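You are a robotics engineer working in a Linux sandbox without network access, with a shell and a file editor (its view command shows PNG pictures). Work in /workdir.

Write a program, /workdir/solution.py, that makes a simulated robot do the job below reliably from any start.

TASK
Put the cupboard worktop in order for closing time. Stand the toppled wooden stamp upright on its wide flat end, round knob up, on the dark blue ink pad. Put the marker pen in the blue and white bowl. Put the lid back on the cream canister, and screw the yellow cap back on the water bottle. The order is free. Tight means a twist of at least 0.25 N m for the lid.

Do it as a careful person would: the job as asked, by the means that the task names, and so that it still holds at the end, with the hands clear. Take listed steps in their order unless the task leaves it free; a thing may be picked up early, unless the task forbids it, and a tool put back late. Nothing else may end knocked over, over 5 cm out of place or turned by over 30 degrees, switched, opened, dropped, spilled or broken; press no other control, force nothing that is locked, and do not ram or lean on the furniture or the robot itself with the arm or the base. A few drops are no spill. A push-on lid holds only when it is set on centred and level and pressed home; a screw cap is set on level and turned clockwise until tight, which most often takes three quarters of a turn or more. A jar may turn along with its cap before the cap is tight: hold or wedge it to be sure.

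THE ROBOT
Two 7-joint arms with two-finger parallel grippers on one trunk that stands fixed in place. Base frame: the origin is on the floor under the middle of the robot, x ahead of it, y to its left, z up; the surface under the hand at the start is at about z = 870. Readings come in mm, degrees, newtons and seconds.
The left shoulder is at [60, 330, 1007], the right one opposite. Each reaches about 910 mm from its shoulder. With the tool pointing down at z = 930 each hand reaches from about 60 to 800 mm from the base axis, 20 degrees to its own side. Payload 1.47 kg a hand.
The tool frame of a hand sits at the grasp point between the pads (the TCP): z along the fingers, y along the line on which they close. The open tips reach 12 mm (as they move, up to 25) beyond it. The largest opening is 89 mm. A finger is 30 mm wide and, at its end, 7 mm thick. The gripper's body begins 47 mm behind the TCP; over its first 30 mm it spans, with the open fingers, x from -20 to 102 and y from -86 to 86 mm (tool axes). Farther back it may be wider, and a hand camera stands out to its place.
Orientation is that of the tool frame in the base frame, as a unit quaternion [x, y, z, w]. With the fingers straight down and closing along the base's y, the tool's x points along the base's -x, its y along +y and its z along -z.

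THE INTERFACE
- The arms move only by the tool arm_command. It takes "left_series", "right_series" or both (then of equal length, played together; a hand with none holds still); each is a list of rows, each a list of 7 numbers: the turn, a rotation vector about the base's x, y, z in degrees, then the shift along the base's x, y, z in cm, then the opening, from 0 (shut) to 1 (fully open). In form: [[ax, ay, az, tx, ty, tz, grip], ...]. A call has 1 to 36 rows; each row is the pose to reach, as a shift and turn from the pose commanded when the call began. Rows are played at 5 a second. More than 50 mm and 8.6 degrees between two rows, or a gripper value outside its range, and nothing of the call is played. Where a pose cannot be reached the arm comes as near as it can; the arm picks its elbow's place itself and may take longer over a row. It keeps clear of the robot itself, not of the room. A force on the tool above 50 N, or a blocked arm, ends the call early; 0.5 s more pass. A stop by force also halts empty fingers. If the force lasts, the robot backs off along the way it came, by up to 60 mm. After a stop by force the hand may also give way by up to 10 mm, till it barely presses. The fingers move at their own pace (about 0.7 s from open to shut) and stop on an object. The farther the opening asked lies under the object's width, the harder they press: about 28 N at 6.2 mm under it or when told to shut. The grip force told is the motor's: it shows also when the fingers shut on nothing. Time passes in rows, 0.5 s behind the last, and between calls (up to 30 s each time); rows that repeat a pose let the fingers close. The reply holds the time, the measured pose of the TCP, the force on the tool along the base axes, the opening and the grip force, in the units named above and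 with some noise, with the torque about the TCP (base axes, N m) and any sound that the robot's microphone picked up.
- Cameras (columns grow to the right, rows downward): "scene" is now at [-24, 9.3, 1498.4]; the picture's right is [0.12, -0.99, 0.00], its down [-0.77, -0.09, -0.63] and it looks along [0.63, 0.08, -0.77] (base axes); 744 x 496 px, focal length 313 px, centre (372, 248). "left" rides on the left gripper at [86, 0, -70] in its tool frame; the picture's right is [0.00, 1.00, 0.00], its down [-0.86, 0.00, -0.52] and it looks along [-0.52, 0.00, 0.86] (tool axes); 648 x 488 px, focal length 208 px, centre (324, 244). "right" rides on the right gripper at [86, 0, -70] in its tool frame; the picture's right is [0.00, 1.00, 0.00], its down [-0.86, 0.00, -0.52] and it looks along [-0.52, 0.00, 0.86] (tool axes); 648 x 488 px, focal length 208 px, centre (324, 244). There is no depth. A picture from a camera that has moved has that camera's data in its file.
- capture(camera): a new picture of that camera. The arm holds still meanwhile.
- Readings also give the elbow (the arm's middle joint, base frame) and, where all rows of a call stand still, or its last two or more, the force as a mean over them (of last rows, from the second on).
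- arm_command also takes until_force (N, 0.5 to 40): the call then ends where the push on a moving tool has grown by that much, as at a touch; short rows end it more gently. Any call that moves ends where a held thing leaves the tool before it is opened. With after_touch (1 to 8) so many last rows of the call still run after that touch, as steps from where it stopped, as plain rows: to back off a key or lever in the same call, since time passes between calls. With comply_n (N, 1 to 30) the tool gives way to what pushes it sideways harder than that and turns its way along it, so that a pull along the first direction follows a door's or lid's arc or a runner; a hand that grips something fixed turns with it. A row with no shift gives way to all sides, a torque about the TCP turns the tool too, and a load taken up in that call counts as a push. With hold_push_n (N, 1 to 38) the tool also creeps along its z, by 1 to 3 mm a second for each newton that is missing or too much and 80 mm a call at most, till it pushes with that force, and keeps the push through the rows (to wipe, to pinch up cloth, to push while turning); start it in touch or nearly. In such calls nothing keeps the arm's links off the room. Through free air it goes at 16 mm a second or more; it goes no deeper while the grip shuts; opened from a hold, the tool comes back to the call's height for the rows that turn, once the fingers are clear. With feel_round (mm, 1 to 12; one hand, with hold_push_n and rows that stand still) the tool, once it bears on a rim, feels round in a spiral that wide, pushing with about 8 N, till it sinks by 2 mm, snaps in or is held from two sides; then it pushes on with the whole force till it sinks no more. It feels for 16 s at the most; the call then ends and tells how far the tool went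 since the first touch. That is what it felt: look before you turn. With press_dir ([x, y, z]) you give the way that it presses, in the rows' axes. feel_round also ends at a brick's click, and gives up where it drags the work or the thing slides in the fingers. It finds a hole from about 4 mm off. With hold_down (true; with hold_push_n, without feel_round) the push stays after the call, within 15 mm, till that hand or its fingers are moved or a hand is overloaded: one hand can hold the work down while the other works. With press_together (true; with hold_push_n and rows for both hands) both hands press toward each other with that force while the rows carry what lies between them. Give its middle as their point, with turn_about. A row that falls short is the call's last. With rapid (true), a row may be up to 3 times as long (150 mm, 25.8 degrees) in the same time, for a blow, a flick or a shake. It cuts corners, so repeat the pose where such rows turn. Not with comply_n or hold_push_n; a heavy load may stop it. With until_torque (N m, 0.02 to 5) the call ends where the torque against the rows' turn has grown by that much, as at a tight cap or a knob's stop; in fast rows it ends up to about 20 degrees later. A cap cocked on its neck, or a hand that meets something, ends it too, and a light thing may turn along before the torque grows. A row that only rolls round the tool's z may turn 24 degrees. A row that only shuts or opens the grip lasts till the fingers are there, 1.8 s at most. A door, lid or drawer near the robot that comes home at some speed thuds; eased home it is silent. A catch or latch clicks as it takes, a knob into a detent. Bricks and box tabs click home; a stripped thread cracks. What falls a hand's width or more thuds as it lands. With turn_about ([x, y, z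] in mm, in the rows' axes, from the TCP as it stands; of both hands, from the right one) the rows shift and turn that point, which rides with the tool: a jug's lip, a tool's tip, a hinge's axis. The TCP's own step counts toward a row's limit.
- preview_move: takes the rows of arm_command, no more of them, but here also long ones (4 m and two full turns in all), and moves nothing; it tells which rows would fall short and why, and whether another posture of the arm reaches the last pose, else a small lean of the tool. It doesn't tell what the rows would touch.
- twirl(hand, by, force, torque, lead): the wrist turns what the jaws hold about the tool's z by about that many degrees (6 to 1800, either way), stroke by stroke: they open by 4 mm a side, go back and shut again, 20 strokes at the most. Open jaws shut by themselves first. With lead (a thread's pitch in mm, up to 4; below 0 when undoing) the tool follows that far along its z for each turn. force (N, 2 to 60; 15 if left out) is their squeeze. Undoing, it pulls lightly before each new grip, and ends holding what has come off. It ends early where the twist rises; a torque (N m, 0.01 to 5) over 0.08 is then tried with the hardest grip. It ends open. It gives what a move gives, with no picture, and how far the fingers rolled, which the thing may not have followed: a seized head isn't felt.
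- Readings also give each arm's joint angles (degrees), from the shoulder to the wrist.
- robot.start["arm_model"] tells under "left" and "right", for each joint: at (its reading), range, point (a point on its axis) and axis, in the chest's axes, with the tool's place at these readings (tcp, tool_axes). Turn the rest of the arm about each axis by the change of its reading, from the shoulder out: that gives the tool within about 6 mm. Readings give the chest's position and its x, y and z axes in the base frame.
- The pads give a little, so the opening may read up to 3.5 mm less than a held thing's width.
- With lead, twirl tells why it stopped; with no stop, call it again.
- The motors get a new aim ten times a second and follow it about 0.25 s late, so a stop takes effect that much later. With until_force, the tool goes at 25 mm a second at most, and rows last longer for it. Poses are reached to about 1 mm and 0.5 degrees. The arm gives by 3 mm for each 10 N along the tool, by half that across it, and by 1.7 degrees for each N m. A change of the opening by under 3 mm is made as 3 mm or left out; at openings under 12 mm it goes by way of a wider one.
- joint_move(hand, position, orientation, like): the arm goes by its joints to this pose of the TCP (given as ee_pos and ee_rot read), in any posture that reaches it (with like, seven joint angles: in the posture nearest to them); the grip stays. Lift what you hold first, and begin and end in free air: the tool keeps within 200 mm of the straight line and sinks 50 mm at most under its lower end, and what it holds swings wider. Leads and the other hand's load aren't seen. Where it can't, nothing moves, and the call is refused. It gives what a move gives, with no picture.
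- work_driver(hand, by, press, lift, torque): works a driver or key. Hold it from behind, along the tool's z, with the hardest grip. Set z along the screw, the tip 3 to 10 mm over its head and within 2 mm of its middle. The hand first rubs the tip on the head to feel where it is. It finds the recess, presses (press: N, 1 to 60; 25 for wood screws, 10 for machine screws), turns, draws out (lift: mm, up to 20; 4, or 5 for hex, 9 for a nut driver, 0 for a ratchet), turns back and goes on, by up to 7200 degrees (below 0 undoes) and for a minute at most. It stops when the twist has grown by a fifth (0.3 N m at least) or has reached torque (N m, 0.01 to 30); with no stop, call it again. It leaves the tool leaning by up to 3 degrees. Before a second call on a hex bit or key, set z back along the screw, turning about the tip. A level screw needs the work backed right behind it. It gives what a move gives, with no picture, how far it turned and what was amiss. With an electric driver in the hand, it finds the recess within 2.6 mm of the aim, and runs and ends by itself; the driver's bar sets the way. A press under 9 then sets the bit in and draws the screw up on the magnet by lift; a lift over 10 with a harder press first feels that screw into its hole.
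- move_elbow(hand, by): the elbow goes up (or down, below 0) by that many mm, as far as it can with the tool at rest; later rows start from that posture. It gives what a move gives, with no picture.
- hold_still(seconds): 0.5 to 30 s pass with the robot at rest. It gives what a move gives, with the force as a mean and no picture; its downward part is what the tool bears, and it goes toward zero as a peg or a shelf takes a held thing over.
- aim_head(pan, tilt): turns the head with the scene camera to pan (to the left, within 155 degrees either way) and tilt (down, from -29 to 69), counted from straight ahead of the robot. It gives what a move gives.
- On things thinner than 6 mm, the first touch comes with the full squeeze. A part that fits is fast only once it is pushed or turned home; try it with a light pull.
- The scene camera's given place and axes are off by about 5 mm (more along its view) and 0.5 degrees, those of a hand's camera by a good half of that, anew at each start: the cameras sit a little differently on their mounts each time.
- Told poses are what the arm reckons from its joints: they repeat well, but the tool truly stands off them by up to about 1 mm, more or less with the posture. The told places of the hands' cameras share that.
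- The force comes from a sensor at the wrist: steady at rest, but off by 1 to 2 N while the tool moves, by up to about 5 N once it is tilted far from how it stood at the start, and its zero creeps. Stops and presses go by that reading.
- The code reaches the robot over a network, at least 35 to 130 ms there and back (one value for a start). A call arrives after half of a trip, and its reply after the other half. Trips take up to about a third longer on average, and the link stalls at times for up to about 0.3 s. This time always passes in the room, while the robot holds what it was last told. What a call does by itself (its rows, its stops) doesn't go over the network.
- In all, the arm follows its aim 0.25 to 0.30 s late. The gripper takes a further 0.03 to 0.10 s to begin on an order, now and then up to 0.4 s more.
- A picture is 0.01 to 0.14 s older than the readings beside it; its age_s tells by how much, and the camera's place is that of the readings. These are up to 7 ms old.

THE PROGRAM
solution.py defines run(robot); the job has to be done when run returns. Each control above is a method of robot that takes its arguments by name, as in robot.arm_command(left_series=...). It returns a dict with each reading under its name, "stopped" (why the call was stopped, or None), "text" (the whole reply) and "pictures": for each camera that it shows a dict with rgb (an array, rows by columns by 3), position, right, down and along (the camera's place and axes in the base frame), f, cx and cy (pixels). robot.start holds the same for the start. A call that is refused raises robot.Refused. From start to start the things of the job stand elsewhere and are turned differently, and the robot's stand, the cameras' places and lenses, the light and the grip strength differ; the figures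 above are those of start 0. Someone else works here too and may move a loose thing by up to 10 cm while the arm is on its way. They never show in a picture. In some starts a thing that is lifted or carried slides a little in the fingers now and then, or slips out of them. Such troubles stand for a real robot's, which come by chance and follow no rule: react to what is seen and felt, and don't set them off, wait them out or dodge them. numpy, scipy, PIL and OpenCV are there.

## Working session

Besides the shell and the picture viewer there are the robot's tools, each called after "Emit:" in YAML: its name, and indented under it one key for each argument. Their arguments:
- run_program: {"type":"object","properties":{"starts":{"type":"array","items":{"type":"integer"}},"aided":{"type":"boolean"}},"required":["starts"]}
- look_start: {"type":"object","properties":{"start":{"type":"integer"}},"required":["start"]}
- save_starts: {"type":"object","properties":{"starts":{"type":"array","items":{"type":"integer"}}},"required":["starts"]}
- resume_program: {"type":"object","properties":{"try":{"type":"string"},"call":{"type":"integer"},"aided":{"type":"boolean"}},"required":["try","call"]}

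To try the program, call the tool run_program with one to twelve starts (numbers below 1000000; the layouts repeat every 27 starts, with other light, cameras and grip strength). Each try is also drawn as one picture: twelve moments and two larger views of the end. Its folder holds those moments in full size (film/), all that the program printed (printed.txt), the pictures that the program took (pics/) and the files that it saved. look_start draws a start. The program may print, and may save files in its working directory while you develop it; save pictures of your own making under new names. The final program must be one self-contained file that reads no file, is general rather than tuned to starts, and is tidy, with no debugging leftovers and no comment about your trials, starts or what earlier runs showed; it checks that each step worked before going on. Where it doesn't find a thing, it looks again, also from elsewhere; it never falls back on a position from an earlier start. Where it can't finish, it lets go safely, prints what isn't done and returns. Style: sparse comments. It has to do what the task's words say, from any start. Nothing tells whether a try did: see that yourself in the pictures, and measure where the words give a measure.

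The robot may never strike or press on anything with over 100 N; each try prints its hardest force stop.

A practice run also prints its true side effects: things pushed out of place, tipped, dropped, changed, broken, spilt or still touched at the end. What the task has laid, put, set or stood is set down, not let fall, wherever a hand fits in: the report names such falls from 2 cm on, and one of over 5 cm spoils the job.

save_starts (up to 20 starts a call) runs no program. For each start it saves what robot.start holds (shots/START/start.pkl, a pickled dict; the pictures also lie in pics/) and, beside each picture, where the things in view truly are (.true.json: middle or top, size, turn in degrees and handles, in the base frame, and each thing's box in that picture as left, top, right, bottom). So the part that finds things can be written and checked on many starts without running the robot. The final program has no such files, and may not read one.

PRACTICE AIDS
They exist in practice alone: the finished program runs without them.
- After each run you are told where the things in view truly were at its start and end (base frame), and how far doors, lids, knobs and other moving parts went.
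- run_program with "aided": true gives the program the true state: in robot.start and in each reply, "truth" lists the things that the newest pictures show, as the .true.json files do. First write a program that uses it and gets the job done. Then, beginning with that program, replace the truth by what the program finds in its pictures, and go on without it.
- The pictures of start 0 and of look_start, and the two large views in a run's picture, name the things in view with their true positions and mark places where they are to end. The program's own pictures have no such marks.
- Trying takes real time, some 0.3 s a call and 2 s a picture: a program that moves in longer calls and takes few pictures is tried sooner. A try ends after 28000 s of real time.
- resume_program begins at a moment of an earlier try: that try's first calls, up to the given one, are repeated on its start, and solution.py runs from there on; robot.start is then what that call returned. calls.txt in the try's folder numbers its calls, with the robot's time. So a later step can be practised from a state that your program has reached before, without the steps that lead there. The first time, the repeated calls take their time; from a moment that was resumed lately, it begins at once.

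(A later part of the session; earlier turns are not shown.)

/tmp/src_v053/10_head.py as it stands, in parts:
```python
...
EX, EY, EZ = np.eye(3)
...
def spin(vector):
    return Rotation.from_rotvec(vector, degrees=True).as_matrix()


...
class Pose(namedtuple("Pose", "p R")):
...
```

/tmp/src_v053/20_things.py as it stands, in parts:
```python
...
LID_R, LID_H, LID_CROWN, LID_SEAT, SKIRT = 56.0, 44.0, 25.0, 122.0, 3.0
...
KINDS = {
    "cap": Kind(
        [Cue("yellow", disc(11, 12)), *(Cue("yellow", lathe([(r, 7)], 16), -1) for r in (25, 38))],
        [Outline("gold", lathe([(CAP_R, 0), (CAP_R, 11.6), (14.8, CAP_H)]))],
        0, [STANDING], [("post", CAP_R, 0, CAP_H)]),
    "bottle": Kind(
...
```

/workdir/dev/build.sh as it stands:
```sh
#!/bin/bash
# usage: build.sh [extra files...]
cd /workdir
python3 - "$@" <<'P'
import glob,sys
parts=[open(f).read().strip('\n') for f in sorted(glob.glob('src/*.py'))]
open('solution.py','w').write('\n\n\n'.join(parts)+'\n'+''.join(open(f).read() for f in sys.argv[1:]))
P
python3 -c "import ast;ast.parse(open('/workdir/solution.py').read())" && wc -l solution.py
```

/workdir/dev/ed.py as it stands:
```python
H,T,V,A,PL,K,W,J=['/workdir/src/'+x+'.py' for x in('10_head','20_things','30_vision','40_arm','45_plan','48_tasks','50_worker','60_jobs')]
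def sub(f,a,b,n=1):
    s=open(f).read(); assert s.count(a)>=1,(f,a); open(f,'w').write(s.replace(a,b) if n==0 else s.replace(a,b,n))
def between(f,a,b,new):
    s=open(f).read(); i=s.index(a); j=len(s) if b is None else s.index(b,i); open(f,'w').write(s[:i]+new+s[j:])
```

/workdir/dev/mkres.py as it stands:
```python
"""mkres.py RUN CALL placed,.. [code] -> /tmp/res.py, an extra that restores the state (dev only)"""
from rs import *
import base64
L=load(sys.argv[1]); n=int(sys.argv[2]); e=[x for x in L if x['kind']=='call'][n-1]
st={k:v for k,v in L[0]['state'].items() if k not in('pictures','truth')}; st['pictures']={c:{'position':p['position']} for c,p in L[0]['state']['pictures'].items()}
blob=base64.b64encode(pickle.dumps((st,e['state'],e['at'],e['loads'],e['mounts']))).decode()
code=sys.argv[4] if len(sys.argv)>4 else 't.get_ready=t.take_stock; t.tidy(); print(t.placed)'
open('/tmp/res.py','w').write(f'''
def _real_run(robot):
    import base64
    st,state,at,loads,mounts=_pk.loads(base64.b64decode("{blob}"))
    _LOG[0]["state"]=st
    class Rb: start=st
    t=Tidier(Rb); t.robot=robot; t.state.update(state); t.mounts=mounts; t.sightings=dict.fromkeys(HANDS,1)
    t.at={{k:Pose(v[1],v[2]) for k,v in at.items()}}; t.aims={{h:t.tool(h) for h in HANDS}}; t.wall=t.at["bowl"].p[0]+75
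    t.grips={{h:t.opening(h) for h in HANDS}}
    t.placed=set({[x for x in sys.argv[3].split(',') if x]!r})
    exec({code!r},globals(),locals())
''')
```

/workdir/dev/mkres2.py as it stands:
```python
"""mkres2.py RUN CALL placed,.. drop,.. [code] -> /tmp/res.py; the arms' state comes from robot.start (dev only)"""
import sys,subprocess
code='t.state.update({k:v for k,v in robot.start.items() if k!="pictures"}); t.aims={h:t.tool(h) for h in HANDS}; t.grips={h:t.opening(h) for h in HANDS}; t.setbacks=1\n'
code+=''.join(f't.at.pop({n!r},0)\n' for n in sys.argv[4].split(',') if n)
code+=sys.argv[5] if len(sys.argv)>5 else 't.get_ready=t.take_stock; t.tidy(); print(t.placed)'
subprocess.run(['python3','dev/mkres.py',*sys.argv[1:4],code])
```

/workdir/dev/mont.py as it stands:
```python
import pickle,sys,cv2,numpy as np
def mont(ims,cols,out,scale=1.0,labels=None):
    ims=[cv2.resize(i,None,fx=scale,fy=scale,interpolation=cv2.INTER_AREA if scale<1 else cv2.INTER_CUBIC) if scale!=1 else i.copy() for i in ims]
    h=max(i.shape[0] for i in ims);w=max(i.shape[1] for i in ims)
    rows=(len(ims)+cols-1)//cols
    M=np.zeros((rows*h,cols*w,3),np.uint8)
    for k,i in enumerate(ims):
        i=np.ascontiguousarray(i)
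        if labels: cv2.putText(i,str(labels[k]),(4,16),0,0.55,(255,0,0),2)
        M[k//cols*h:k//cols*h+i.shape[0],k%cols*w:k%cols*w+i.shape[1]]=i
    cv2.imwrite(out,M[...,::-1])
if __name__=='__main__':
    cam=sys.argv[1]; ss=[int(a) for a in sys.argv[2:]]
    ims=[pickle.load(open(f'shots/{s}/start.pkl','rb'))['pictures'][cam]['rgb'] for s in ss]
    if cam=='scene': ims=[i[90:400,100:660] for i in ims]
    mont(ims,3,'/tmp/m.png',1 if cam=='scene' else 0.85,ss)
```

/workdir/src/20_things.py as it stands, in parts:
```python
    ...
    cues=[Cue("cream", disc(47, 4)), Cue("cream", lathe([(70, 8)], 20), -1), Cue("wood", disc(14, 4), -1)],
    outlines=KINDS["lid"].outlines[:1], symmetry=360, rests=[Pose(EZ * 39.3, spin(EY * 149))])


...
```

Emit:
run_program:
  starts: [412,413,414,415,416,417,418,419,420,421,422,423]

```text
start 412: the program ran to its end; ended at 326 s after 157 calls; force stops 0; side effects: none; picture: runs/053_start412/film.png
truly, at the start (base frame, mm): rubber stamp middle [369.0, 265.0, 886.0], turned 100.0 degrees; ink pad middle [425.0, 48.0, 876.0], turned 73.0 degrees; water bottle middle [609.0, 110.0, 976.0], turned -5.0 degrees; canister middle [419.0, -227.0, 937.0], turned -152.0 degrees; marker pen middle [491.0, -102.0, 879.0], turned 2.0 degrees; cereal bowl middle [698.0, -49.0, 904.0], turned -105.0 degrees; roll of bin bags middle [494.0, 280.0, 896.0], turned 90.0 degrees; lid middle [445.0, -50.0, 876.0], turned 90.0 degrees; sev crumb middle [344.0, 320.0, 872.0], turned 149.0 degrees; sev crumb middle [320.0, 317.0, 872.0], turned 180.0 degrees; spray bottle trigger middle [765.0, 157.0, 1095.0], turned to -0.0 degrees (shut 0.0, open 20.0)
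truly, at the end (base frame, mm): rubber stamp middle [426.0, 49.0, 922.0], turned -27.0 degrees; ink pad middle [425.0, 48.0, 876.0], turned 73.0 degrees; water bottle middle [609.0, 110.0, 976.0], turned -5.0 degrees; canister middle [420.0, -227.0, 937.0], turned -152.0 degrees; marker pen middle [716.0, -34.0, 920.0], turned 45.0 degrees; cereal bowl middle [698.0, -49.0, 904.0], turned -105.0 degrees; lid middle [420.0, -227.0, 1014.0], turned 105.0 degrees; roll of bin bags middle [494.0, 280.0, 896.0], turned 90.0 degrees; lid middle [609.0, 110.0, 1080.0], turned -115.0 degrees; microfibre cloth middle [449.0, 571.0, 873.0], its own corners [[623.0, 410.0, 873.0], [608.0, 734.0, 873.0], [285.0, 725.0, 874.0], [300.0, 402.0, 873.0]], 100% lying open
truly, parts that move: spray bottle trigger turns from 0 (shut) to 20 (open) degrees: -0 at the start, -0 to -0 on the way, -0 at the end; right store cupboard door turns from 0 (shut) to 108 (open) degrees: 0 at the start, 0 to 0 on the way, 0 at the end

start 413: the program ran to its end; ended at 302 s after 156 calls; force stops 0; side effects: none; picture: runs/053_start413/film.png
truly, at the start (base frame, mm): rubber stamp middle [423.0, 264.0, 886.0], turned 105.0 degrees; ink pad middle [396.0, 200.0, 876.0], turned 6.0 degrees; water bottle middle [387.0, 53.0, 976.0], turned -58.0 degrees; canister middle [426.0, -306.0, 937.0], turned -148.0 degrees; marker pen middle [447.0, -113.0, 879.0], turned -90.0 degrees; cereal bowl middle [644.0, -27.0, 904.0], turned -91.0 degrees; lid middle [354.0, -50.0, 876.0], turned 90.0 degrees; spray bottle trigger middle [674.0, 157.0, 1095.0], turned to -0.0 degrees (shut 0.0, open 20.0); lid middle [574.0, -250.0, 892.0], turned 90.0 degrees
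truly, at the end (base frame, mm): rubber stamp middle [396.0, 200.0, 922.0], turned -175.0 degrees; ink pad middle [396.0, 200.0, 876.0], turned 6.0 degrees; water bottle middle [387.0, 54.0, 976.0], turned -56.0 degrees; canister middle [427.0, -306.0, 937.0], turned -148.0 degrees; marker pen middle [654.0, -7.0, 919.0], turned -120.0 degrees; cereal bowl middle [644.0, -27.0, 904.0], turned -91.0 degrees; lid middle [427.0, -306.0, 1013.0], turned 90.0 degrees; spray bottle trigger middle [674.0, 157.0, 1095.0], turned to -0.0 degrees (shut 0.0, open 20.0); lid middle [387.0, 54.0, 1080.0], turned -39.0 degrees; roll of bin bags middle [544.0, 280.0, 896.0], turned 90.0 degrees; microfibre cloth middle [499.0, 571.0, 873.0], its own corners [[673.0, 411.0, 873.0], [658.0, 734.0, 873.0], [335.0, 725.0, 874.0], [350.0, 402.0, 873.0]], 100% lying open
truly, parts that move: spray bottle trigger turns from 0 (shut) to 20 (open) degrees: -0 at the start, -0 to -0 on the way, -0 at the end; right store cupboard door turns from 0 (shut) to 108 (open) degrees: 0 at the start, 0 to 0 on the way, 0 at the end

start 414: the program ran to its end; ended at 676 s after 340 calls; force stops 0; side effects: none; picture: runs/053_start414/film.png
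truly, at the start (base frame, mm): rubber stamp middle [464.0, 308.0, 886.0], turned 28.0 degrees; ink pad middle [400.0, 198.0, 876.0], turned 45.0 degrees; water bottle middle [547.0, 75.0, 976.0], turned 55.0 degrees; canister middle [358.0, -178.0, 937.0], turned -165.0 degrees; marker pen middle [361.0, -94.0, 879.0], turned -1.0 degrees; cereal bowl middle [803.0, -69.0, 904.0], turned -18.0 degrees; lid middle [400.0, 0.0, 876.0], turned 90.0 degrees
truly, at the end (base frame, mm): rubber stamp middle [399.0, 197.0, 922.0], turned 173.0 degrees; ink pad middle [400.0, 198.0, 876.0], turned 45.0 degrees; water bottle middle [547.0, 75.0, 976.0], turned 55.0 degrees; canister middle [358.0, -178.0, 937.0], turned -165.0 degrees; marker pen middle [805.0, -71.0, 932.0], turned -90.0 degrees; cereal bowl middle [803.0, -69.0, 904.0], turned -18.0 degrees; spray bottle trigger middle [720.0, 207.0, 1095.0], turned to -0.0 degrees (shut 0.0, open 20.0); lid middle [547.0, 75.0, 1080.0], turned -178.0 degrees; roll of bin bags middle [544.0, 280.0, 896.0], turned 90.0 degrees; microfibre cloth middle [499.0, 571.0, 873.0], its own corners [[673.0, 410.0, 873.0], [658.0, 734.0, 873.0], [335.0, 725.0, 874.0], [350.0, 402.0, 873.0]], 100% lying open
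truly, parts that move: spray bottle trigger turns from 0 (shut) to 20 (open) degrees: -0 at the start, -0 to -0 on the way, -0 at the end; right store cupboard door turns from 0 (shut) to 108 (open) degrees: 0 at the start, 0 to 0 on the way, 0 at the end
Trouble: the lid slipped out of the fingers.
The lid lies upside down and is turned over first.
Trouble: the upturned lid is not where it was.
The stamp is laid out in a clear place first.
Trouble: neither hand can bring the stamp to its place.
The lid lies upside down and is turned over first.
Trouble: the upturned lid is not where it was.
The lid lies upside down and is turned over first.
Trouble: the upturned lid is not where it was.
The lid lies upside down and is turned over first.
Trouble: the upturned lid is not where it was.
The lid lies upside down and is turned over first.
Trouble: the upturned lid is not where it was.
The lid lies upside down and is turned over first.
Trouble: the upturned lid is not where it was.
The lid lies upside down and is turned over first.
Trouble: the upturned lid is not where it was.
Not done: the lid is not on the canister.

start 415: the program ran to its end; ended at 321 s after 161 calls; force stops 0; side effects: none; picture: runs/053_start415/film.png
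truly, at the start (base frame, mm): rubber stamp middle [319.0, 215.0, 886.0], turned 100.0 degrees; ink pad middle [303.0, -7.0, 876.0], turned -93.0 degrees; water bottle middle [498.0, 7.0, 976.0], turned -40.0 degrees; canister middle [333.0, -329.0, 937.0], turned -159.0 degrees; marker pen middle [452.0, -98.0, 879.0], turned 34.0 degrees; cereal bowl middle [672.0, -125.0, 904.0], turned 83.0 degrees; spray bottle trigger middle [670.0, 107.0, 1095.0], turned to -0.0 degrees (shut 0.0, open 20.0); roll of bin bags middle [444.0, 230.0, 896.0], turned 90.0 degrees; lid middle [350.0, -100.0, 876.0], turned 90.0 degrees
truly, at the end (base frame, mm): rubber stamp middle [303.0, -5.0, 922.0], turned 47.0 degrees; ink pad middle [303.0, -7.0, 876.0], turned -93.0 degrees; water bottle middle [498.0, 7.0, 976.0], turned -40.0 degrees; canister middle [334.0, -329.0, 937.0], turned -159.0 degrees; marker pen middle [684.0, -105.0, 919.0], turned 61.0 degrees; cereal bowl middle [672.0, -125.0, 904.0], turned 83.0 degrees; lid middle [334.0, -329.0, 1013.0], turned 90.0 degrees; microfibre cloth middle [399.0, 521.0, 873.0], its own corners [[573.0, 361.0, 873.0], [558.0, 684.0, 873.0], [235.0, 675.0, 874.0], [250.0, 352.0, 873.0]], 100% lying open; roll of bin bags middle [444.0, 230.0, 896.0], turned 90.0 degrees; spray bottle trigger middle [670.0, 107.0, 1095.0], turned to -0.0 degrees (shut 0.0, open 20.0)
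truly, parts that move: spray bottle trigger turns from 0 (shut) to 20 (open) degrees: -0 at the start, -0 to -0 on the way, -0 at the end; right store cupboard door turns from 0 (shut) to 108 (open) degrees: 0 at the start, 0 to 0 on the way, 0 at the end

start 416: the program ran to its end; ended at 324 s after 160 calls; force stops 0; side effects: none; picture: runs/053_start416/film.png
truly, at the start (base frame, mm): rubber stamp middle [398.0, 257.0, 886.0], turned 142.0 degrees; ink pad middle [395.0, 185.0, 876.0], turned -159.0 degrees; water bottle middle [511.0, -27.0, 976.0], turned 25.0 degrees; canister middle [477.0, -393.0, 937.0], turned -82.0 degrees; marker pen middle [350.0, -159.0, 879.0], turned -65.0 degrees; cereal bowl middle [735.0, -190.0, 904.0], turned -87.0 degrees; spray bottle trigger middle [670.0, 190.0, 1095.0], turned to -0.0 degrees (shut 0.0, open 20.0); lid middle [350.0, -17.0, 876.0], turned 90.0 degrees; roll of bin bags middle [494.0, 230.0, 896.0], turned 90.0 degrees; sev crumb middle [344.0, 270.0, 872.0], turned 149.0 degrees; sev crumb middle [320.0, 267.0, 872.0], turned 180.0 degrees; spray bottle middle [670.0, 154.0, 1005.0], turned -90.0 degrees; sev crumb middle [320.0, 293.0, 872.0], turned -114.0 degrees
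truly, at the end (base frame, mm): rubber stamp middle [394.0, 185.0, 922.0], turned -159.0 degrees; ink pad middle [395.0, 185.0, 876.0], turned -159.0 degrees; water bottle middle [512.0, -28.0, 976.0], turned 24.0 degrees; canister middle [477.0, -393.0, 937.0], turned -82.0 degrees; marker pen middle [746.0, -173.0, 921.0], turned 61.0 degrees; cereal bowl middle [735.0, -190.0, 904.0], turned -87.0 degrees; lid middle [477.0, -393.0, 1013.0], turned 73.0 degrees; spray bottle trigger middle [670.0, 190.0, 1095.0], turned to -0.0 degrees (shut 0.0, open 20.0); microfibre cloth middle [449.0, 521.0, 873.0], its own corners [[623.0, 360.0, 873.0], [608.0, 684.0, 873.0], [285.0, 675.0, 874.0], [300.0, 352.0, 873.0]], 100% lying open; roll of bin bags middle [494.0, 230.0, 896.0], turned 90.0 degrees; lid middle [512.0, -28.0, 1080.0], turned -176.0 degrees
truly, parts that move: spray bottle trigger turns from 0 (shut) to 20 (open) degrees: -0 at the start, -0 to -0 on the way, -0 at the end; right store cupboard door turns from 0 (shut) to 108 (open) degrees: 0 at the start, 0 to 0 on the way, 0 at the end

start 417: the program ran to its end; ended at 406 s after 194 calls; force stops 0; side effects: none; picture: runs/053_start417/film.png
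truly, at the start (base frame, mm): rubber stamp middle [419.0, 315.0, 886.0], turned 100.0 degrees; ink pad middle [511.0, 150.0, 876.0], turned -167.0 degrees; water bottle middle [635.0, 263.0, 976.0], turned -113.0 degrees; canister middle [382.0, -114.0, 937.0], turned 111.0 degrees; marker pen middle [405.0, -7.0, 879.0], turned -168.0 degrees; cereal bowl middle [752.0, 64.0, 904.0], turned 69.0 degrees; lid middle [400.0, 77.0, 876.0], turned 90.0 degrees
truly, at the end (base frame, mm): rubber stamp middle [511.0, 150.0, 922.0], turned 43.0 degrees; ink pad middle [511.0, 150.0, 876.0], turned -167.0 degrees; water bottle middle [635.0, 264.0, 976.0], turned -113.0 degrees; canister middle [383.0, -113.0, 937.0], turned 111.0 degrees; marker pen middle [751.0, 53.0, 925.0], turned 74.0 degrees; cereal bowl middle [752.0, 64.0, 904.0], turned 69.0 degrees; lid middle [635.0, 264.0, 1080.0], turned -89.0 degrees; spray bottle trigger middle [720.0, 284.0, 1095.0], turned to -0.0 degrees (shut 0.0, open 20.0); sev crumb middle [399.0, 391.0, 872.0], turned -117.0 degrees; sev crumb middle [366.0, 417.0, 872.0], turned 147.0 degrees; sev crumb middle [370.0, 393.0, 872.0], turned -114.0 degrees; lid middle [383.0, -113.0, 1013.0], turned 90.0 degrees; roll of bin bags middle [544.0, 330.0, 896.0], turned 90.0 degrees
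truly, parts that move: spray bottle trigger turns from 0 (shut) to 20 (open) degrees: -0 at the start, -0 to -0 on the way, -0 at the end; right store cupboard door turns from 0 (shut) to 108 (open) degrees: 0 at the start, 0 to 0 on the way, 0 at the end
Trouble: the cap slipped out of the fingers.

start 418: the program ran to its end; ended at 328 s after 169 calls; force stops 0; side effects: none; picture: runs/053_start418/film.png
truly, at the start (base frame, mm): rubber stamp middle [419.0, 215.0, 886.0], turned 100.0 degrees; ink pad middle [410.0, 81.0, 876.0], turned 91.0 degrees; water bottle middle [578.0, -11.0, 976.0], turned -115.0 degrees; canister middle [447.0, -387.0, 937.0], turned 88.0 degrees; marker pen middle [452.0, -168.0, 879.0], turned 93.0 degrees; cereal bowl middle [726.0, -62.0, 904.0], turned 9.0 degrees; lid middle [400.0, -14.0, 876.0], turned 90.0 degrees; spray bottle trigger middle [720.0, 192.0, 1095.0], turned to -0.0 degrees (shut 0.0, open 20.0); roll of bin bags middle [544.0, 230.0, 896.0], turned 90.0 degrees; spray bottle middle [720.0, 156.0, 1005.0], turned -90.0 degrees
truly, at the end (base frame, mm): rubber stamp middle [378.0, 136.0, 922.0], turned 20.0 degrees; ink pad middle [377.0, 136.0, 876.0], turned 90.0 degrees; water bottle middle [579.0, -12.0, 976.0], turned -113.0 degrees; canister middle [448.0, -387.0, 937.0], turned 88.0 degrees; marker pen middle [735.0, -42.0, 919.0], turned -120.0 degrees; cereal bowl middle [726.0, -62.0, 904.0], turned 9.0 degrees; lid middle [448.0, -387.0, 1013.0], turned 75.0 degrees; spray bottle trigger middle [720.0, 192.0, 1095.0], turned to -0.0 degrees (shut 0.0, open 20.0); microfibre cloth middle [499.0, 521.0, 873.0], its own corners [[673.0, 361.0, 873.0], [658.0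, 684.0, 873.0], [335.0, 675.0, 874.0], [350.0, 352.0, 873.0]], 100% lying open; roll of bin bags middle [544.0, 230.0, 896.0], turned 90.0 degrees
truly, parts that move: spray bottle trigger turns from 0 (shut) to 20 (open) degrees: -0 at the start, -0 to -0 on the way, -0 at the end; right store cupboard door turns from 0 (shut) to 108 (open) degrees: 0 at the start, 0 to 0 on the way, 0 at the end

start 419: the program ran to its end; ended at 329 s after 158 calls; force stops 0; side effects: none; picture: runs/053_start419/film.png
truly, at the start (base frame, mm): rubber stamp middle [369.0, 265.0, 886.0], turned 100.0 degrees; ink pad middle [362.0, 188.0, 876.0], turned -77.0 degrees; water bottle middle [443.0, 31.0, 976.0], turned -56.0 degrees; canister middle [299.0, -108.0, 937.0], turned 164.0 degrees; marker pen middle [538.0, 15.0, 879.0], turned -111.0 degrees; cereal bowl middle [697.0, 17.0, 904.0], turned -168.0 degrees; lid middle [350.0, 43.0, 876.0], turned 90.0 degrees; spray bottle trigger middle [670.0, 249.0, 1095.0], turned to -0.0 degrees (shut 0.0, open 20.0)
truly, at the end (base frame, mm): rubber stamp middle [362.0, 188.0, 922.0], turned -177.0 degrees; ink pad middle [362.0, 188.0, 876.0], turned -77.0 degrees; water bottle middle [443.0, 31.0, 976.0], turned -55.0 degrees; canister middle [300.0, -108.0, 937.0], turned 164.0 degrees; marker pen middle [700.0, 8.0, 925.0], turned 91.0 degrees; cereal bowl middle [697.0, 17.0, 904.0], turned -168.0 degrees; spray bottle trigger middle [670.0, 249.0, 1095.0], turned to -0.0 degrees (shut 0.0, open 20.0); roll of bin bags middle [494.0, 280.0, 896.0], turned 90.0 degrees; lid middle [300.0, -108.0, 1013.0], turned 105.0 degrees; microfibre cloth middle [449.0, 571.0, 873.0], its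 own corners [[623.0, 411.0, 873.0], [608.0, 734.0, 873.0], [285.0, 725.0, 874.0], [300.0, 402.0, 873.0]], 100% lying open; lid middle [443.0, 31.0, 1080.0], turned 94.0 degrees; spray bottle middle [670.0, 213.0, 1005.0], turned -90.0 degrees
truly, parts that move: spray bottle trigger turns from 0 (shut) to 20 (open) degrees: -0 at the start, -0 to -0 on the way, -0 at the end; right store cupboard door turns from 0 (shut) to 108 (open) degrees: 0 at the start, 0 to 0 on the way, 0 at the end

start 420: the program ran to its end; ended at 386 s after 186 calls; force stops 0; side effects: none; picture: runs/053_start420/film.png
truly, at the start (base frame, mm): rubber stamp middle [369.0, 315.0, 886.0], turned 100.0 degrees; ink pad middle [312.0, -1.0, 876.0], turned 82.0 degrees; water bottle middle [422.0, 143.0, 976.0], turned 80.0 degrees; canister middle [441.0, -248.0, 937.0], turned -50.0 degrees; marker pen middle [299.0, -169.0, 879.0], turned 118.0 degrees; cereal bowl middle [747.0, -10.0, 904.0], turned 122.0 degrees; lid middle [383.0, 0.0, 876.0], turned 90.0 degrees; lid middle [603.0, -200.0, 892.0], turned 90.0 degrees
truly, at the end (base frame, mm): rubber stamp middle [313.0, 2.0, 922.0], turned 82.0 degrees; ink pad middle [312.0, -1.0, 876.0], turned 82.0 degrees; water bottle middle [422.0, 143.0, 976.0], turned 80.0 degrees; canister middle [441.0, -248.0, 937.0], turned -49.0 degrees; marker pen middle [758.0, 10.0, 918.0], turned -119.0 degrees; cereal bowl middle [747.0, -10.0, 904.0], turned 122.0 degrees; lid middle [441.0, -248.0, 1013.0], turned 90.0 degrees; lid middle [422.0, 143.0, 1080.0], turned -67.0 degrees; roll of bin bags middle [494.0, 330.0, 896.0], turned 90.0 degrees; spray bottle trigger middle [703.0, 207.0,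 1095.0], turned to -0.0 degrees (shut 0.0, open 20.0); sev crumb middle [349.0, 391.0, 872.0], turned -117.0 degrees; sev crumb middle [344.0, 370.0, 872.0], turned 149.0 degrees; sev crumb middle [320.0, 393.0, 872.0], turned -114.0 degrees; sev crumb middle [316.0, 417.0, 872.0], turned 147.0 degrees; sev crumb middle [320.0, 367.0, 872.0], turned 180.0 degrees; microfibre cloth middle [449.0, 621.0, 873.0], its own corners [[623.0, 460.0, 873.0], [608.0, 784.0, 873.0], [285.0, 775.0, 874.0], [300.0, 452.0, 873.0]], 100% lying open
truly, parts that move: spray bottle trigger turns from 0 (shut) to 20 (open) degrees: -0 at the start, -0 to -0 on the way, -0 at the end; right store cupboard door turns from 0 (shut) to 108 (open) degrees: 0 at the start, 0 to 0 on the way, 0 at the end
Trouble: the fingers did not get round the pen.

start 421: the program ran to its end; ended at 302 s after 158 calls; force stops 0; side effects: none; picture: runs/053_start421/film.png
truly, at the start (base frame, mm): rubber stamp middle [360.0, 277.0, 886.0], turned 102.0 degrees; ink pad middle [373.0, 204.0, 876.0], turned -46.0 degrees; water bottle middle [368.0, -99.0, 976.0], turned 132.0 degrees; canister middle [330.0, -330.0, 937.0], turned 33.0 degrees; marker pen middle [435.0, 40.0, 879.0], turned -94.0 degrees; cereal bowl middle [661.0, 14.0, 904.0], turned -46.0 degrees; lid middle [350.0, 22.0, 876.0], turned 90.0 degrees; spray bottle trigger middle [670.0, 228.0, 1095.0], turned to -0.0 degrees (shut 0.0, open 20.0); roll of bin bags middle [494.0, 280.0, 896.0], turned 90.0 degrees
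truly, at the end (base frame, mm): rubber stamp middle [373.0, 204.0, 922.0], turned -57.0 degrees; ink pad middle [373.0, 204.0, 876.0], turned -46.0 degrees; water bottle middle [369.0, -99.0, 976.0], turned 125.0 degrees; canister middle [331.0, -331.0, 937.0], turned 33.0 degrees; marker pen middle [671.0, 33.0, 919.0], turned -120.0 degrees; cereal bowl middle [661.0, 14.0, 904.0], turned -46.0 degrees; lid middle [331.0, -331.0, 1014.0], turned 75.0 degrees; spray bottle trigger middle [670.0, 228.0, 1095.0], turned to -0.0 degrees (shut 0.0, open 20.0); lid middle [369.0, -99.0, 1080.0], turned 146.0 degrees; roll of bin bags middle [494.0, 280.0, 896.0], turned 90.0 degrees; microfibre cloth middle [449.0, 571.0, 873.0], its own corners [[623.0, 410.0, 873.0], [608.0, 734.0, 873.0], [285.0, 725.0, 874.0], [300.0, 402.0, 873.0]], 100% lying open
truly, parts that move: spray bottle trigger turns from 0 (shut) to 20 (open) degrees: -0 at the start, -0 to -0 on the way, -0 at the end; right store cupboard door turns from 0 (shut) to 108 (open) degrees: 0 at the start, 0 to 0 on the way, 0 at the end

start 422: the program ran to its end; ended at 315 s after 159 calls; force stops 0; side effects: none; picture: runs/053_start422/film.png
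truly, at the start (base frame, mm): rubber stamp middle [369.0, 265.0, 886.0], turned 100.0 degrees; ink pad middle [550.0, 82.0, 876.0], turned -28.0 degrees; water bottle middle [411.0, 49.0, 976.0], turned 150.0 degrees; canister middle [388.0, -318.0, 937.0], turned -122.0 degrees; marker pen middle [531.0, -102.0, 879.0], turned 5.0 degrees; cereal bowl middle [732.0, -134.0, 904.0], turned -58.0 degrees; lid middle [350.0, -130.0, 876.0], turned 90.0 degrees; spray bottle trigger middle [670.0, 77.0, 1095.0], turned to -0.0 degrees (shut 0.0, open 20.0); lid middle [570.0, -330.0, 892.0], turned 90.0 degrees
truly, at the end (base frame, mm): rubber stamp middle [550.0, 82.0, 922.0], turned -8.0 degrees; ink pad middle [550.0, 82.0, 876.0], turned -28.0 degrees; water bottle middle [411.0, 49.0, 976.0], turned 151.0 degrees; canister middle [388.0, -318.0, 937.0], turned -122.0 degrees; marker pen middle [743.0, -115.0, 919.0], turned 61.0 degrees; cereal bowl middle [732.0, -134.0, 904.0], turned -58.0 degrees; lid middle [388.0, -319.0, 1014.0], turned 90.0 degrees; roll of bin bags middle [494.0, 280.0, 896.0], turned 90.0 degrees; lid middle [411.0, 49.0, 1080.0], turned -162.0 degrees; microfibre cloth middle [449.0, 571.0, 873.0], its own corners [[623.0, 410.0, 873.0], [608.0, 734.0, 873.0], [285.0, 725.0, 874.0], [300.0, 402.0, 873.0]], 100% lying open
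truly, parts that move: spray bottle trigger turns from 0 (shut) to 20 (open) degrees: -0 at the start, -0 to -0 on the way, -0 at the end; right store cupboard door turns from 0 (shut) to 108 (open) degrees: 0 at the start, 0 to 0 on the way, 0 at the end

start 423: the program ran to its end; ended at 416 s after 188 calls; force stops 0; side effects: none; picture: runs/053_start423/film.png
truly, at the start (base frame, mm): rubber stamp middle [369.0, 265.0, 886.0], turned 100.0 degrees; ink pad middle [390.0, 148.0, 876.0], turned 100.0 degrees; water bottle middle [480.0, -26.0, 976.0], turned 159.0 degrees; canister middle [413.0, -316.0, 937.0], turned -159.0 degrees; marker pen middle [298.0, -117.0, 879.0], turned -52.0 degrees; cereal bowl middle [725.0, -70.0, 904.0], turned -4.0 degrees; spray bottle trigger middle [670.0, 207.0, 1095.0], turned to -0.0 degrees (shut 0.0, open 20.0); lid middle [350.0, 0.0, 876.0], turned 90.0 degrees; roll of bin bags middle [494.0, 280.0, 896.0], turned 90.0 degrees; spray bottle middle [670.0, 171.0, 1005.0], turned -90.0 degrees; sev crumb middle [343.0, 320.0, 872.0], turned 149.0 degrees; sev crumb middle [319.0, 318.0, 872.0], turned 180.0 degrees; sev crumb middle [320.0, 343.0, 872.0], turned -114.0 degrees; lid middle [570.0, -200.0, 892.0], turned 90.0 degrees
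truly, at the end (base frame, mm): rubber stamp middle [391.0, 149.0, 922.0], turned -20.0 degrees; ink pad middle [390.0, 148.0, 876.0], turned 100.0 degrees; water bottle middle [479.0, -25.0, 976.0], turned 157.0 degrees; canister middle [413.0, -316.0, 937.0], turned -159.0 degrees; marker pen middle [740.0, -51.0, 919.0], turned 59.0 degrees; cereal bowl middle [725.0, -70.0, 904.0], turned -4.0 degrees; lid middle [413.0, -316.0, 1013.0], turned 75.0 degrees; spray bottle trigger middle [670.0, 207.0, 1095.0], turned to -0.0 degrees (shut 0.0, open 20.0); roll of bin bags middle [494.0, 280.0, 896.0], turned 90.0 degrees; microfibre cloth middle [449.0, 571.0, 873.0], its own corners [[623.0, 411.0, 873.0], [608.0, 734.0, 873.0], [285.0, 725.0, 874.0], [300.0, 402.0, 873.0]], 100% lying open; lid middle [479.0, -25.0, 1080.0], turned -144.0 degrees
truly, parts that move: spray bottle trigger turns from 0 (shut) to 20 (open) degrees: -0 at the start, -0 to -0 on the way, -0 at the end; right store cupboard door turns from 0 (shut) to 108 (open) degrees: 0 at the start, 0 to 0 on the way, 0 at the end
Trouble: the fingers did not get round the stamp.
```

View /workdir/runs/053_start414/film.png

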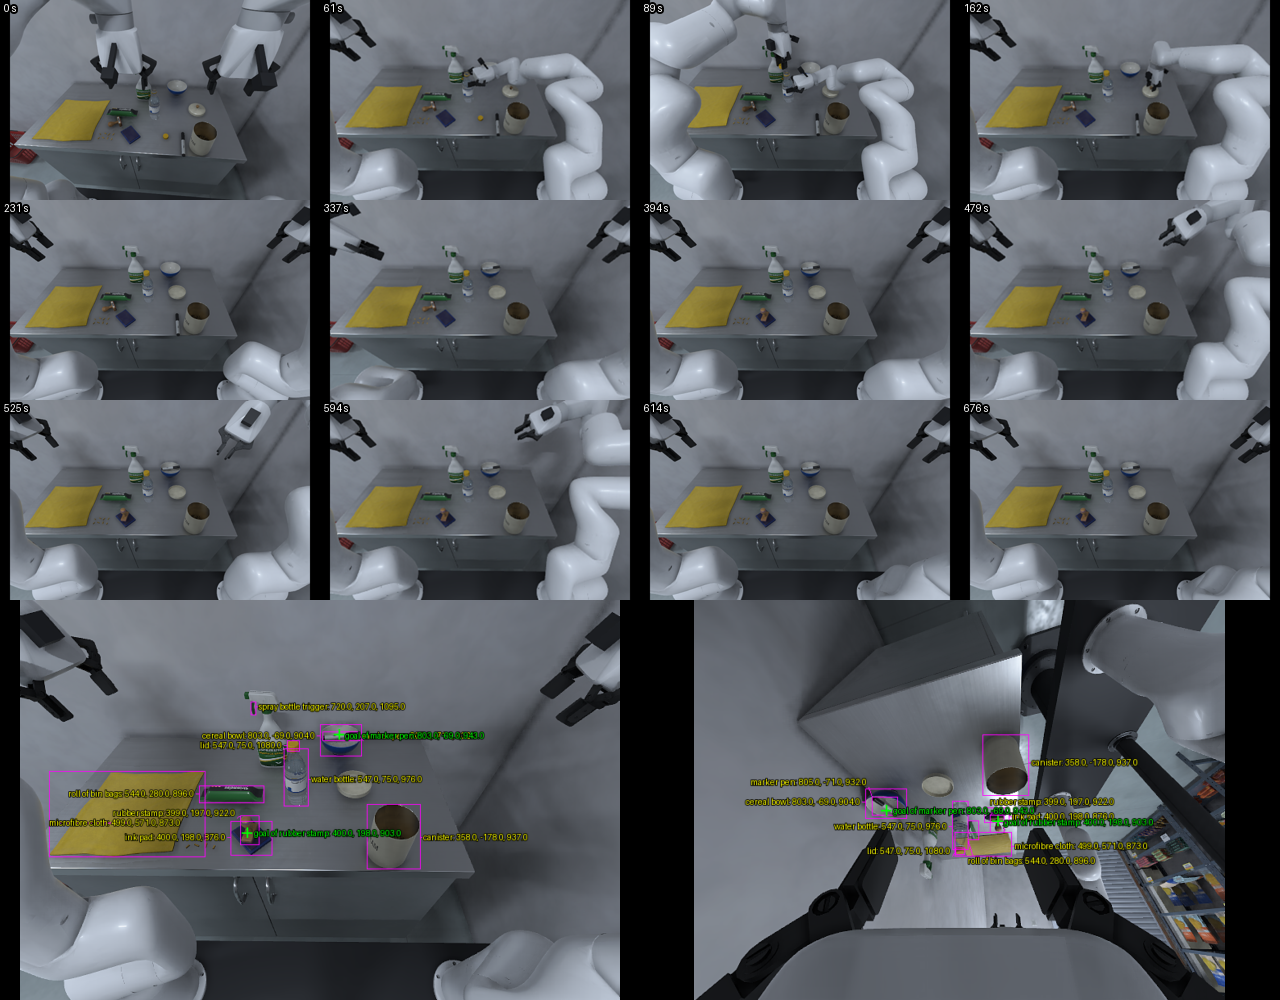

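```bash
cd /workdir; cut -c1-170 runs/053_start414/calls.txt | sed -n 60,150p; ls runs/053_start414/pics | grep png | sed -n 25,80p | tr '\n' ' '
```

```text
60 149.0 s arm_command
61 149.0 s capture
62 149.1 s capture
63 149.2 s capture
64 152.6 s arm_command
65 152.7 s capture
66 152.8 s capture
67 156.4 s arm_command
68 156.4 s capture
69 157.5 s arm_command
70 161.7 s arm_command
71 163.1 s arm_command
72 164.7 s arm_command
73 164.7 s capture
74 167.3 s arm_command
75 169.2 s arm_command
76 171.1 s arm_command
77 173.1 s arm_command
78 173.1 s capture
79 173.2 s capture
80 173.3 s capture
81 175.8 s arm_command
82 177.0 s arm_command
83 177.1 s capture
84 178.3 s arm_command
85 180.5 s arm_command
86 185.0 s arm_command
87 186.2 s arm_command
88 186.2 s capture
89 187.5 s arm_command
90 191.7 s arm_command
91 205.3 s arm_command
92 205.4 s capture
93 205.4 s capture
94 209.1 s arm_command
95 209.1 s capture
96 214.8 s arm_command
97 219.0 s joint_move
98 219.8 s arm_command
99 219.8 s capture
100 219.9 s capture
101 222.7 s arm_command
102 222.8 s capture
103 224.9 s arm_command
104 229.6 s joint_move
105 231.0 s arm_command
106 231.0 s capture
107 231.1 s capture
108 231.2 s capture
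109 236.5 s arm_command
110 237.7 s arm_command
111 237.7 s capture
112 239.0 s arm_command
113 243.6 s arm_command
114 246.3 s arm_command
115 247.7 s arm_command
116 247.7 s capture
117 249.0 s arm_command
118 251.2 s arm_command
119 271.8 s joint_move
120 273.0 s arm_command
121 273.1 s capture
122 273.1 s capture
123 276.8 s arm_command
124 276.8 s capture
125 277.9 s arm_command
126 282.1 s arm_command
127 283.5 s arm_command
128 285.1 s arm_command
129 285.1 s capture
130 287.2 s arm_command
131 288.4 s arm_command
132 291.8 s arm_command
133 291.8 s capture
134 291.9 s capture
135 292.3 s capture
136 293.5 s arm_command
137 298.5 s arm_command
138 298.5 s capture
139 299.7 s arm_command
140 301.7 s arm_command
141 301.8 s capture
142 304.4 s arm_command
143 306.8 s arm_command
144 306.9 s capture
145 306.9 s capture
146 307.0 s capture
147 308.2 s capture
148 308.3 s capture
149 308.4 s capture
150 310.8 s arm_command
080_right.png 081_scene.png 083_right.png 089_right.png 095_scene.png 096_left.png 097_right.png 100_left.png 106_right.png 111_right.png 112_scene.png 114_right.png 119_right.png 120_scene.png 122_right.png 126_scene.png 127_left.png 128_right.png 131_left.png 137_right.png 143_right.png 144_scene.png 146_right.png 151_right.png 156_right.png 157_scene.png 158_right.png 161_right.png 164_right.png 167_scene.png 168_left.png 169_right.png 170_scene.png 171_left.png 172_right.png 175_left.png 180_right.png 185_left.png 186_scene.png 188_left.png 189_scene.png 191_left.png 196_left.png 200_left.png 201_scene.png 202_left.png 210_scene.png 211_left.png 212_right.png 215_left.png 220_right.png 223_scene.png 224_left.png 225_right.png 227_right.png 228_scene.png 
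```

```bash
cd /workdir; python3 /tmp/mm.py 053_start414/pics/{095_scene,097_right,106_right,111_right,114_right,119_right,122_right,128_right,227_right}.png; cat /tmp/mm.py
```

```text
import sys,cv2
sys.path.insert(0,'dev')
from mont import mont
fs=sys.argv[1:]
mont([cv2.imread('runs/'+f)[...,::-1] for f in fs],3,'/tmp/m.png',0.7,[f.split('start')[1].replace('/pics/',' ') for f in fs])
```

View /tmp/m.png

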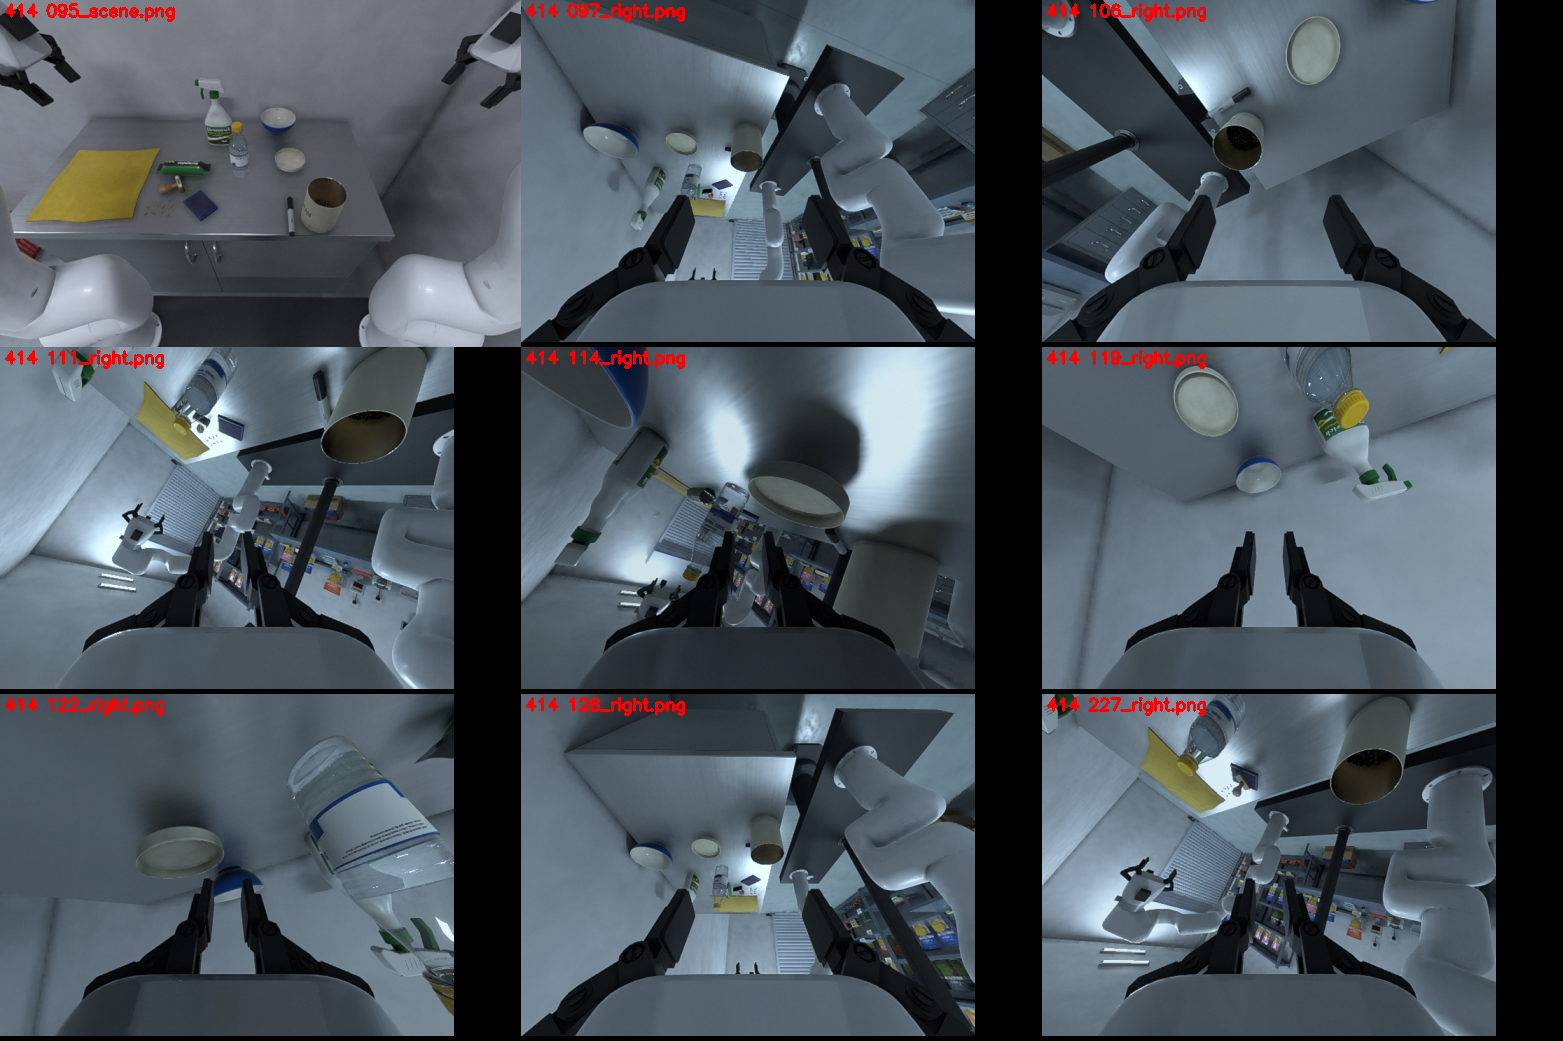

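```bash
cd /workdir/dev; python3 - <<'E'
from ed import *
sub(T,'''    outlines=KINDS["lid"].outlines[:1], symmetry=360, rests=[Pose(EZ * 39.3, spin(EY * 149))])''',
'''    outlines=KINDS["lid"].outlines[:1], symmetry=360,
    rests=[Pose(EZ * 39.3, spin(EY * 149)), Pose(EZ * LID_H, spin(EY * 180))])''')
E
cd ..; dev/build.sh dev/log.py; cat dev/dish2.py | head -50; sed -n 40,60p src/40_arm.py
```

```text
1928 solution.py
from dish import *
w,e=restore(L,84); print(list(w.at)); w.placed={'cap'}; w.at.pop('lid',0); w.at['cap']=w.at['bottle'].shifted(EZ*CAP_SEAT)
V=[vw('runs/047_start402',n) for n in ('105_scene','106_left','107_right','110_left','116_right')]
t=time.time(); print(w.survey(V,[DISH]),time.time()-t); p=w.at[DISH]; print(p.p,p.lean,bearing(p.R[:,2]),score(DISH,p,V),support(KINDS[DISH].cues,p.p[None],p.R[None],V).T*100)
w.spots=np.mean(list(combinations_with_replacement([at_height(p.p,TOP) for p in w.at.values()],2)),1)
w.state.update([x for x in L if x['kind']=='call'][-1]['state'])
fmt=lambda p:f'{p.hand} {p.key} {p.cost:.0f}'
flip=partial(taking_skirt,tips=[64]); pl=partial(leaning_lid,spots=w.spots)
def direct():
    t=time.time(); r=cheapest([w.best_pick(h,DISH,flip,pl) for h in HANDS]); return (r and fmt(r)),'%.0fs'%(time.time()-t)
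print('direct',direct())
gr=any_holds(DISH,p)[0]; lo=partial(laying_out,spots=w.spots)
k=cheapest([w.best_pick(h,DISH,gr,lo) for h in HANDS]); print(k and fmt(k))
t=gr(w.at); ld=Load(DISH,t.route(k.key)[-1].inverse()@p,t.width,p); t2=lo(w.at,ld)
q=plan(k.hand,w.arms[k.hand],w.room(k.hand,[DISH]),t2,k.final,ld.width); w.at[DISH]=(t2.route(q.key)[1].shifted(-EZ*10))@ld.grasp
print(w.at[DISH].p,bearing(w.at[DISH].R[:,2]),'then',direct())
for h in HANDS:
    t=flip(w.at); print(h,len(shortlist(w.arms[h],w.room(h),t)),[(x[2],round(x[0])) for x in shortlist(w.arms[h],w.room(h),t)[:8]])
    k=w.plan(h,t); print(k and fmt(k))
    if k:
        ld=Load(DISH,t.route(k.key)[-1].inverse()@w.at[DISH],t.width,w.at[DISH]); t2=pl(w.at,ld); room=w.room(h,[DISH])
        routes=[t2.route(key) for _,key in t2.options]; gap,reach=extremes(w.arms[h],room,t2,routes); print(np.sort(gap)[::-1][:20],np.sum((gap>2)&(reach<642)))
        r=routes[int(np.argmax(gap))][1]; print(r.p,r.R,(r@ld.grasp).p,(r@ld.grasp).lean); b=gripper_balls(t2.opening); print((r(b[:,:3])[:,2]-b[:,3]-TOP))
    gaps = []
    for (r0, z0), (r1, z1) in zip(solid[1][:-1], solid[1][1:]):
        t = np.clip(((out - r0) * (r1 - r0) + (up - z0) * (z1 - z0)) / ((r1 - r0) ** 2 + (z1 - z0) ** 2), 0, 1)
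        gaps.append(np.hypot(out - r0 - t * (r1 - r0), up - z0 - t * (z1 - z0)))
    return np.min(gaps, 0)


def cover(name):
    """Balls that cover a thing while it is carried."""
    if name in ("lid", DISH):
        return np.c_[lathe([(40, 14)], 8), np.full(8, 19.0)]
    if name == "pen":
        return np.c_[lattice(np.linspace(-59, 59, 8), [0], [0]), np.full(8, 10.0)]
    if name == "stamp":
        return np.array([(-17, 0, 12, 19), (17, 0, 12, 19), (0, 0, 61, 16)], float)
    return np.array([(0, 0, 10, CAP_R)])


class Room:
    """What an arm has to keep clear of."""
```

Emit:
run_program:
  starts: [414]
  aided: true

```text
start 414: the program ran to its end; ended at 300 s after 157 calls; force stops 0; side effects: none; picture: runs/054_start414/film.png
truly, at the start (base frame, mm): rubber stamp middle [464.0, 308.0, 886.0], turned 28.0 degrees; ink pad middle [400.0, 198.0, 876.0], turned 45.0 degrees; water bottle middle [547.0, 75.0, 976.0], turned 55.0 degrees; canister middle [358.0, -178.0, 937.0], turned -165.0 degrees; marker pen middle [361.0, -94.0, 879.0], turned -1.0 degrees; cereal bowl middle [803.0, -69.0, 904.0], turned -18.0 degrees; lid middle [400.0, 0.0, 876.0], turned 90.0 degrees
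truly, at the end (base frame, mm): rubber stamp middle [399.0, 197.0, 922.0], turned -176.0 degrees; ink pad middle [400.0, 198.0, 876.0], turned 45.0 degrees; water bottle middle [547.0, 75.0, 976.0], turned 54.0 degrees; canister middle [358.0, -178.0, 937.0], turned -165.0 degrees; marker pen middle [805.0, -75.0, 929.0], turned -107.0 degrees; cereal bowl middle [803.0, -69.0, 904.0], turned -18.0 degrees; lid middle [359.0, -178.0, 1012.0], turned 105.0 degrees; spray bottle trigger middle [720.0, 207.0, 1095.0], turned to -0.0 degrees (shut 0.0, open 20.0); lid middle [547.0, 75.0, 1080.0], turned 171.0 degrees; roll of bin bags middle [544.0, 280.0, 896.0], turned 90.0 degrees; microfibre cloth middle [499.0, 571.0, 873.0], its own corners [[673.0, 410.0, 873.0], [658.0, 734.0, 873.0], [335.0, 725.0, 874.0], [350.0, 402.0, 873.0]], 100% lying open
truly, parts that move: spray bottle trigger turns from 0 (shut) to 20 (open) degrees: -0 at the start, -0 to -0 on the way, -0 at the end; right store cupboard door turns from 0 (shut) to 108 (open) degrees: 0 at the start, 0 to 0 on the way, 0 at the end
```

```bash
cd /workdir; python3 dev/lv.py runs/054_start414 t 60 80 | cut -c1-120; python3 dev/mkres2.py runs/054_start414 64 cap lid >/dev/null && dev/build.sh dev/log.py /tmp/res.py
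```

```text
 60 t   0.0 capture right  
   > lid_canister
   > take lid
   > approach right lid
 61 t 144.4 arm_com r [453.9, -238.0, 1270.4] F[-0.1, -0.1, -0.2] op46.3   
 62 t   0.0 capture right  
 63 t   0.0 capture scene  
 64 t 148.2 arm_com r [618.9, -200.2, 987.5] F[-0.3, -0.2, -0.1] op46.3   
 65 t   0.0 capture right  
      located lid [ 619.9 -200.4  892. ] err [-0.1 -0.4  0. ]
   > close_on right lid 20.5
 66 t 149.3 arm_com r [619.7, -200.2, 987.6] F[-0.4, -0.1, 0.0] op46.3   
 67 t 153.5 arm_com r [620.0, -200.3, 922.8] F[-0.3, -0.1, 0.1] op46.3 until_force=4  
 68 t 154.7 arm_com r [620.0, -200.3, 922.9] F[-0.2, -0.1, 0.2] op20.8   
 69 t 156.3 arm_com r [619.9, -200.1, 958.1] F[-0.2, 0.0, -0.5] op20.8   
 70 t   0.0 capture right  
      load [ 0.3  0.3 53.2] [155.7 -89.9  -0.1] lid [ 619.9 -200.5  926.9] err [-1.1 -0.5 -0.1] lean 0.3 0
   > approach right canister
 71 t 158.9 arm_com r [619.8, -200.3, 1100.0] F[-0.2, 0.0, -0.5] op20.8   
 72 t 162.1 arm_com r [315.5, -133.6, 1100.5] F[-0.1, 0.0, -0.7] op20.8   
 73 t   0.0 capture right  
 74 t   0.0 capture scene  
 75 t   0.0 capture right  
      load [ 0.6  0.1 53.3] [155.7 -89.9  -0.9] lid [ 315.8 -133.9 1069.2] err [-0.2 -0.9  0.2] lean 0.8 0
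      located canister [ 357.4 -178.3  937.5] err [-0.6 -0.3  0.5]
 76 t 166.0 arm_com r [357.5, -178.4, 1070.2] F[-0.2, 0.0, -0.5] op20.8 until_force=5  
 77 t 169.8 arm_com r [357.7, -178.5, 1044.6] F[-0.3, 0.1, -1.3] op20.8 until_force=4 stopped in row 16 (right hand): th
 78 t 171.2 arm_com r [357.5, -178.5, 1045.2] F[-0.1, 0.0, -0.1] op40.3   
 79 t 173.0 arm_com r [357.4, -178.6, 1101.4] F[-0.1, -0.1, -0.1] op40.3   
 80 t   0.0 capture right  
      located lid [ 358.6 -178.8 1014. ] err [ 0.6 -0.8  2. ]
1939 solution.py
```

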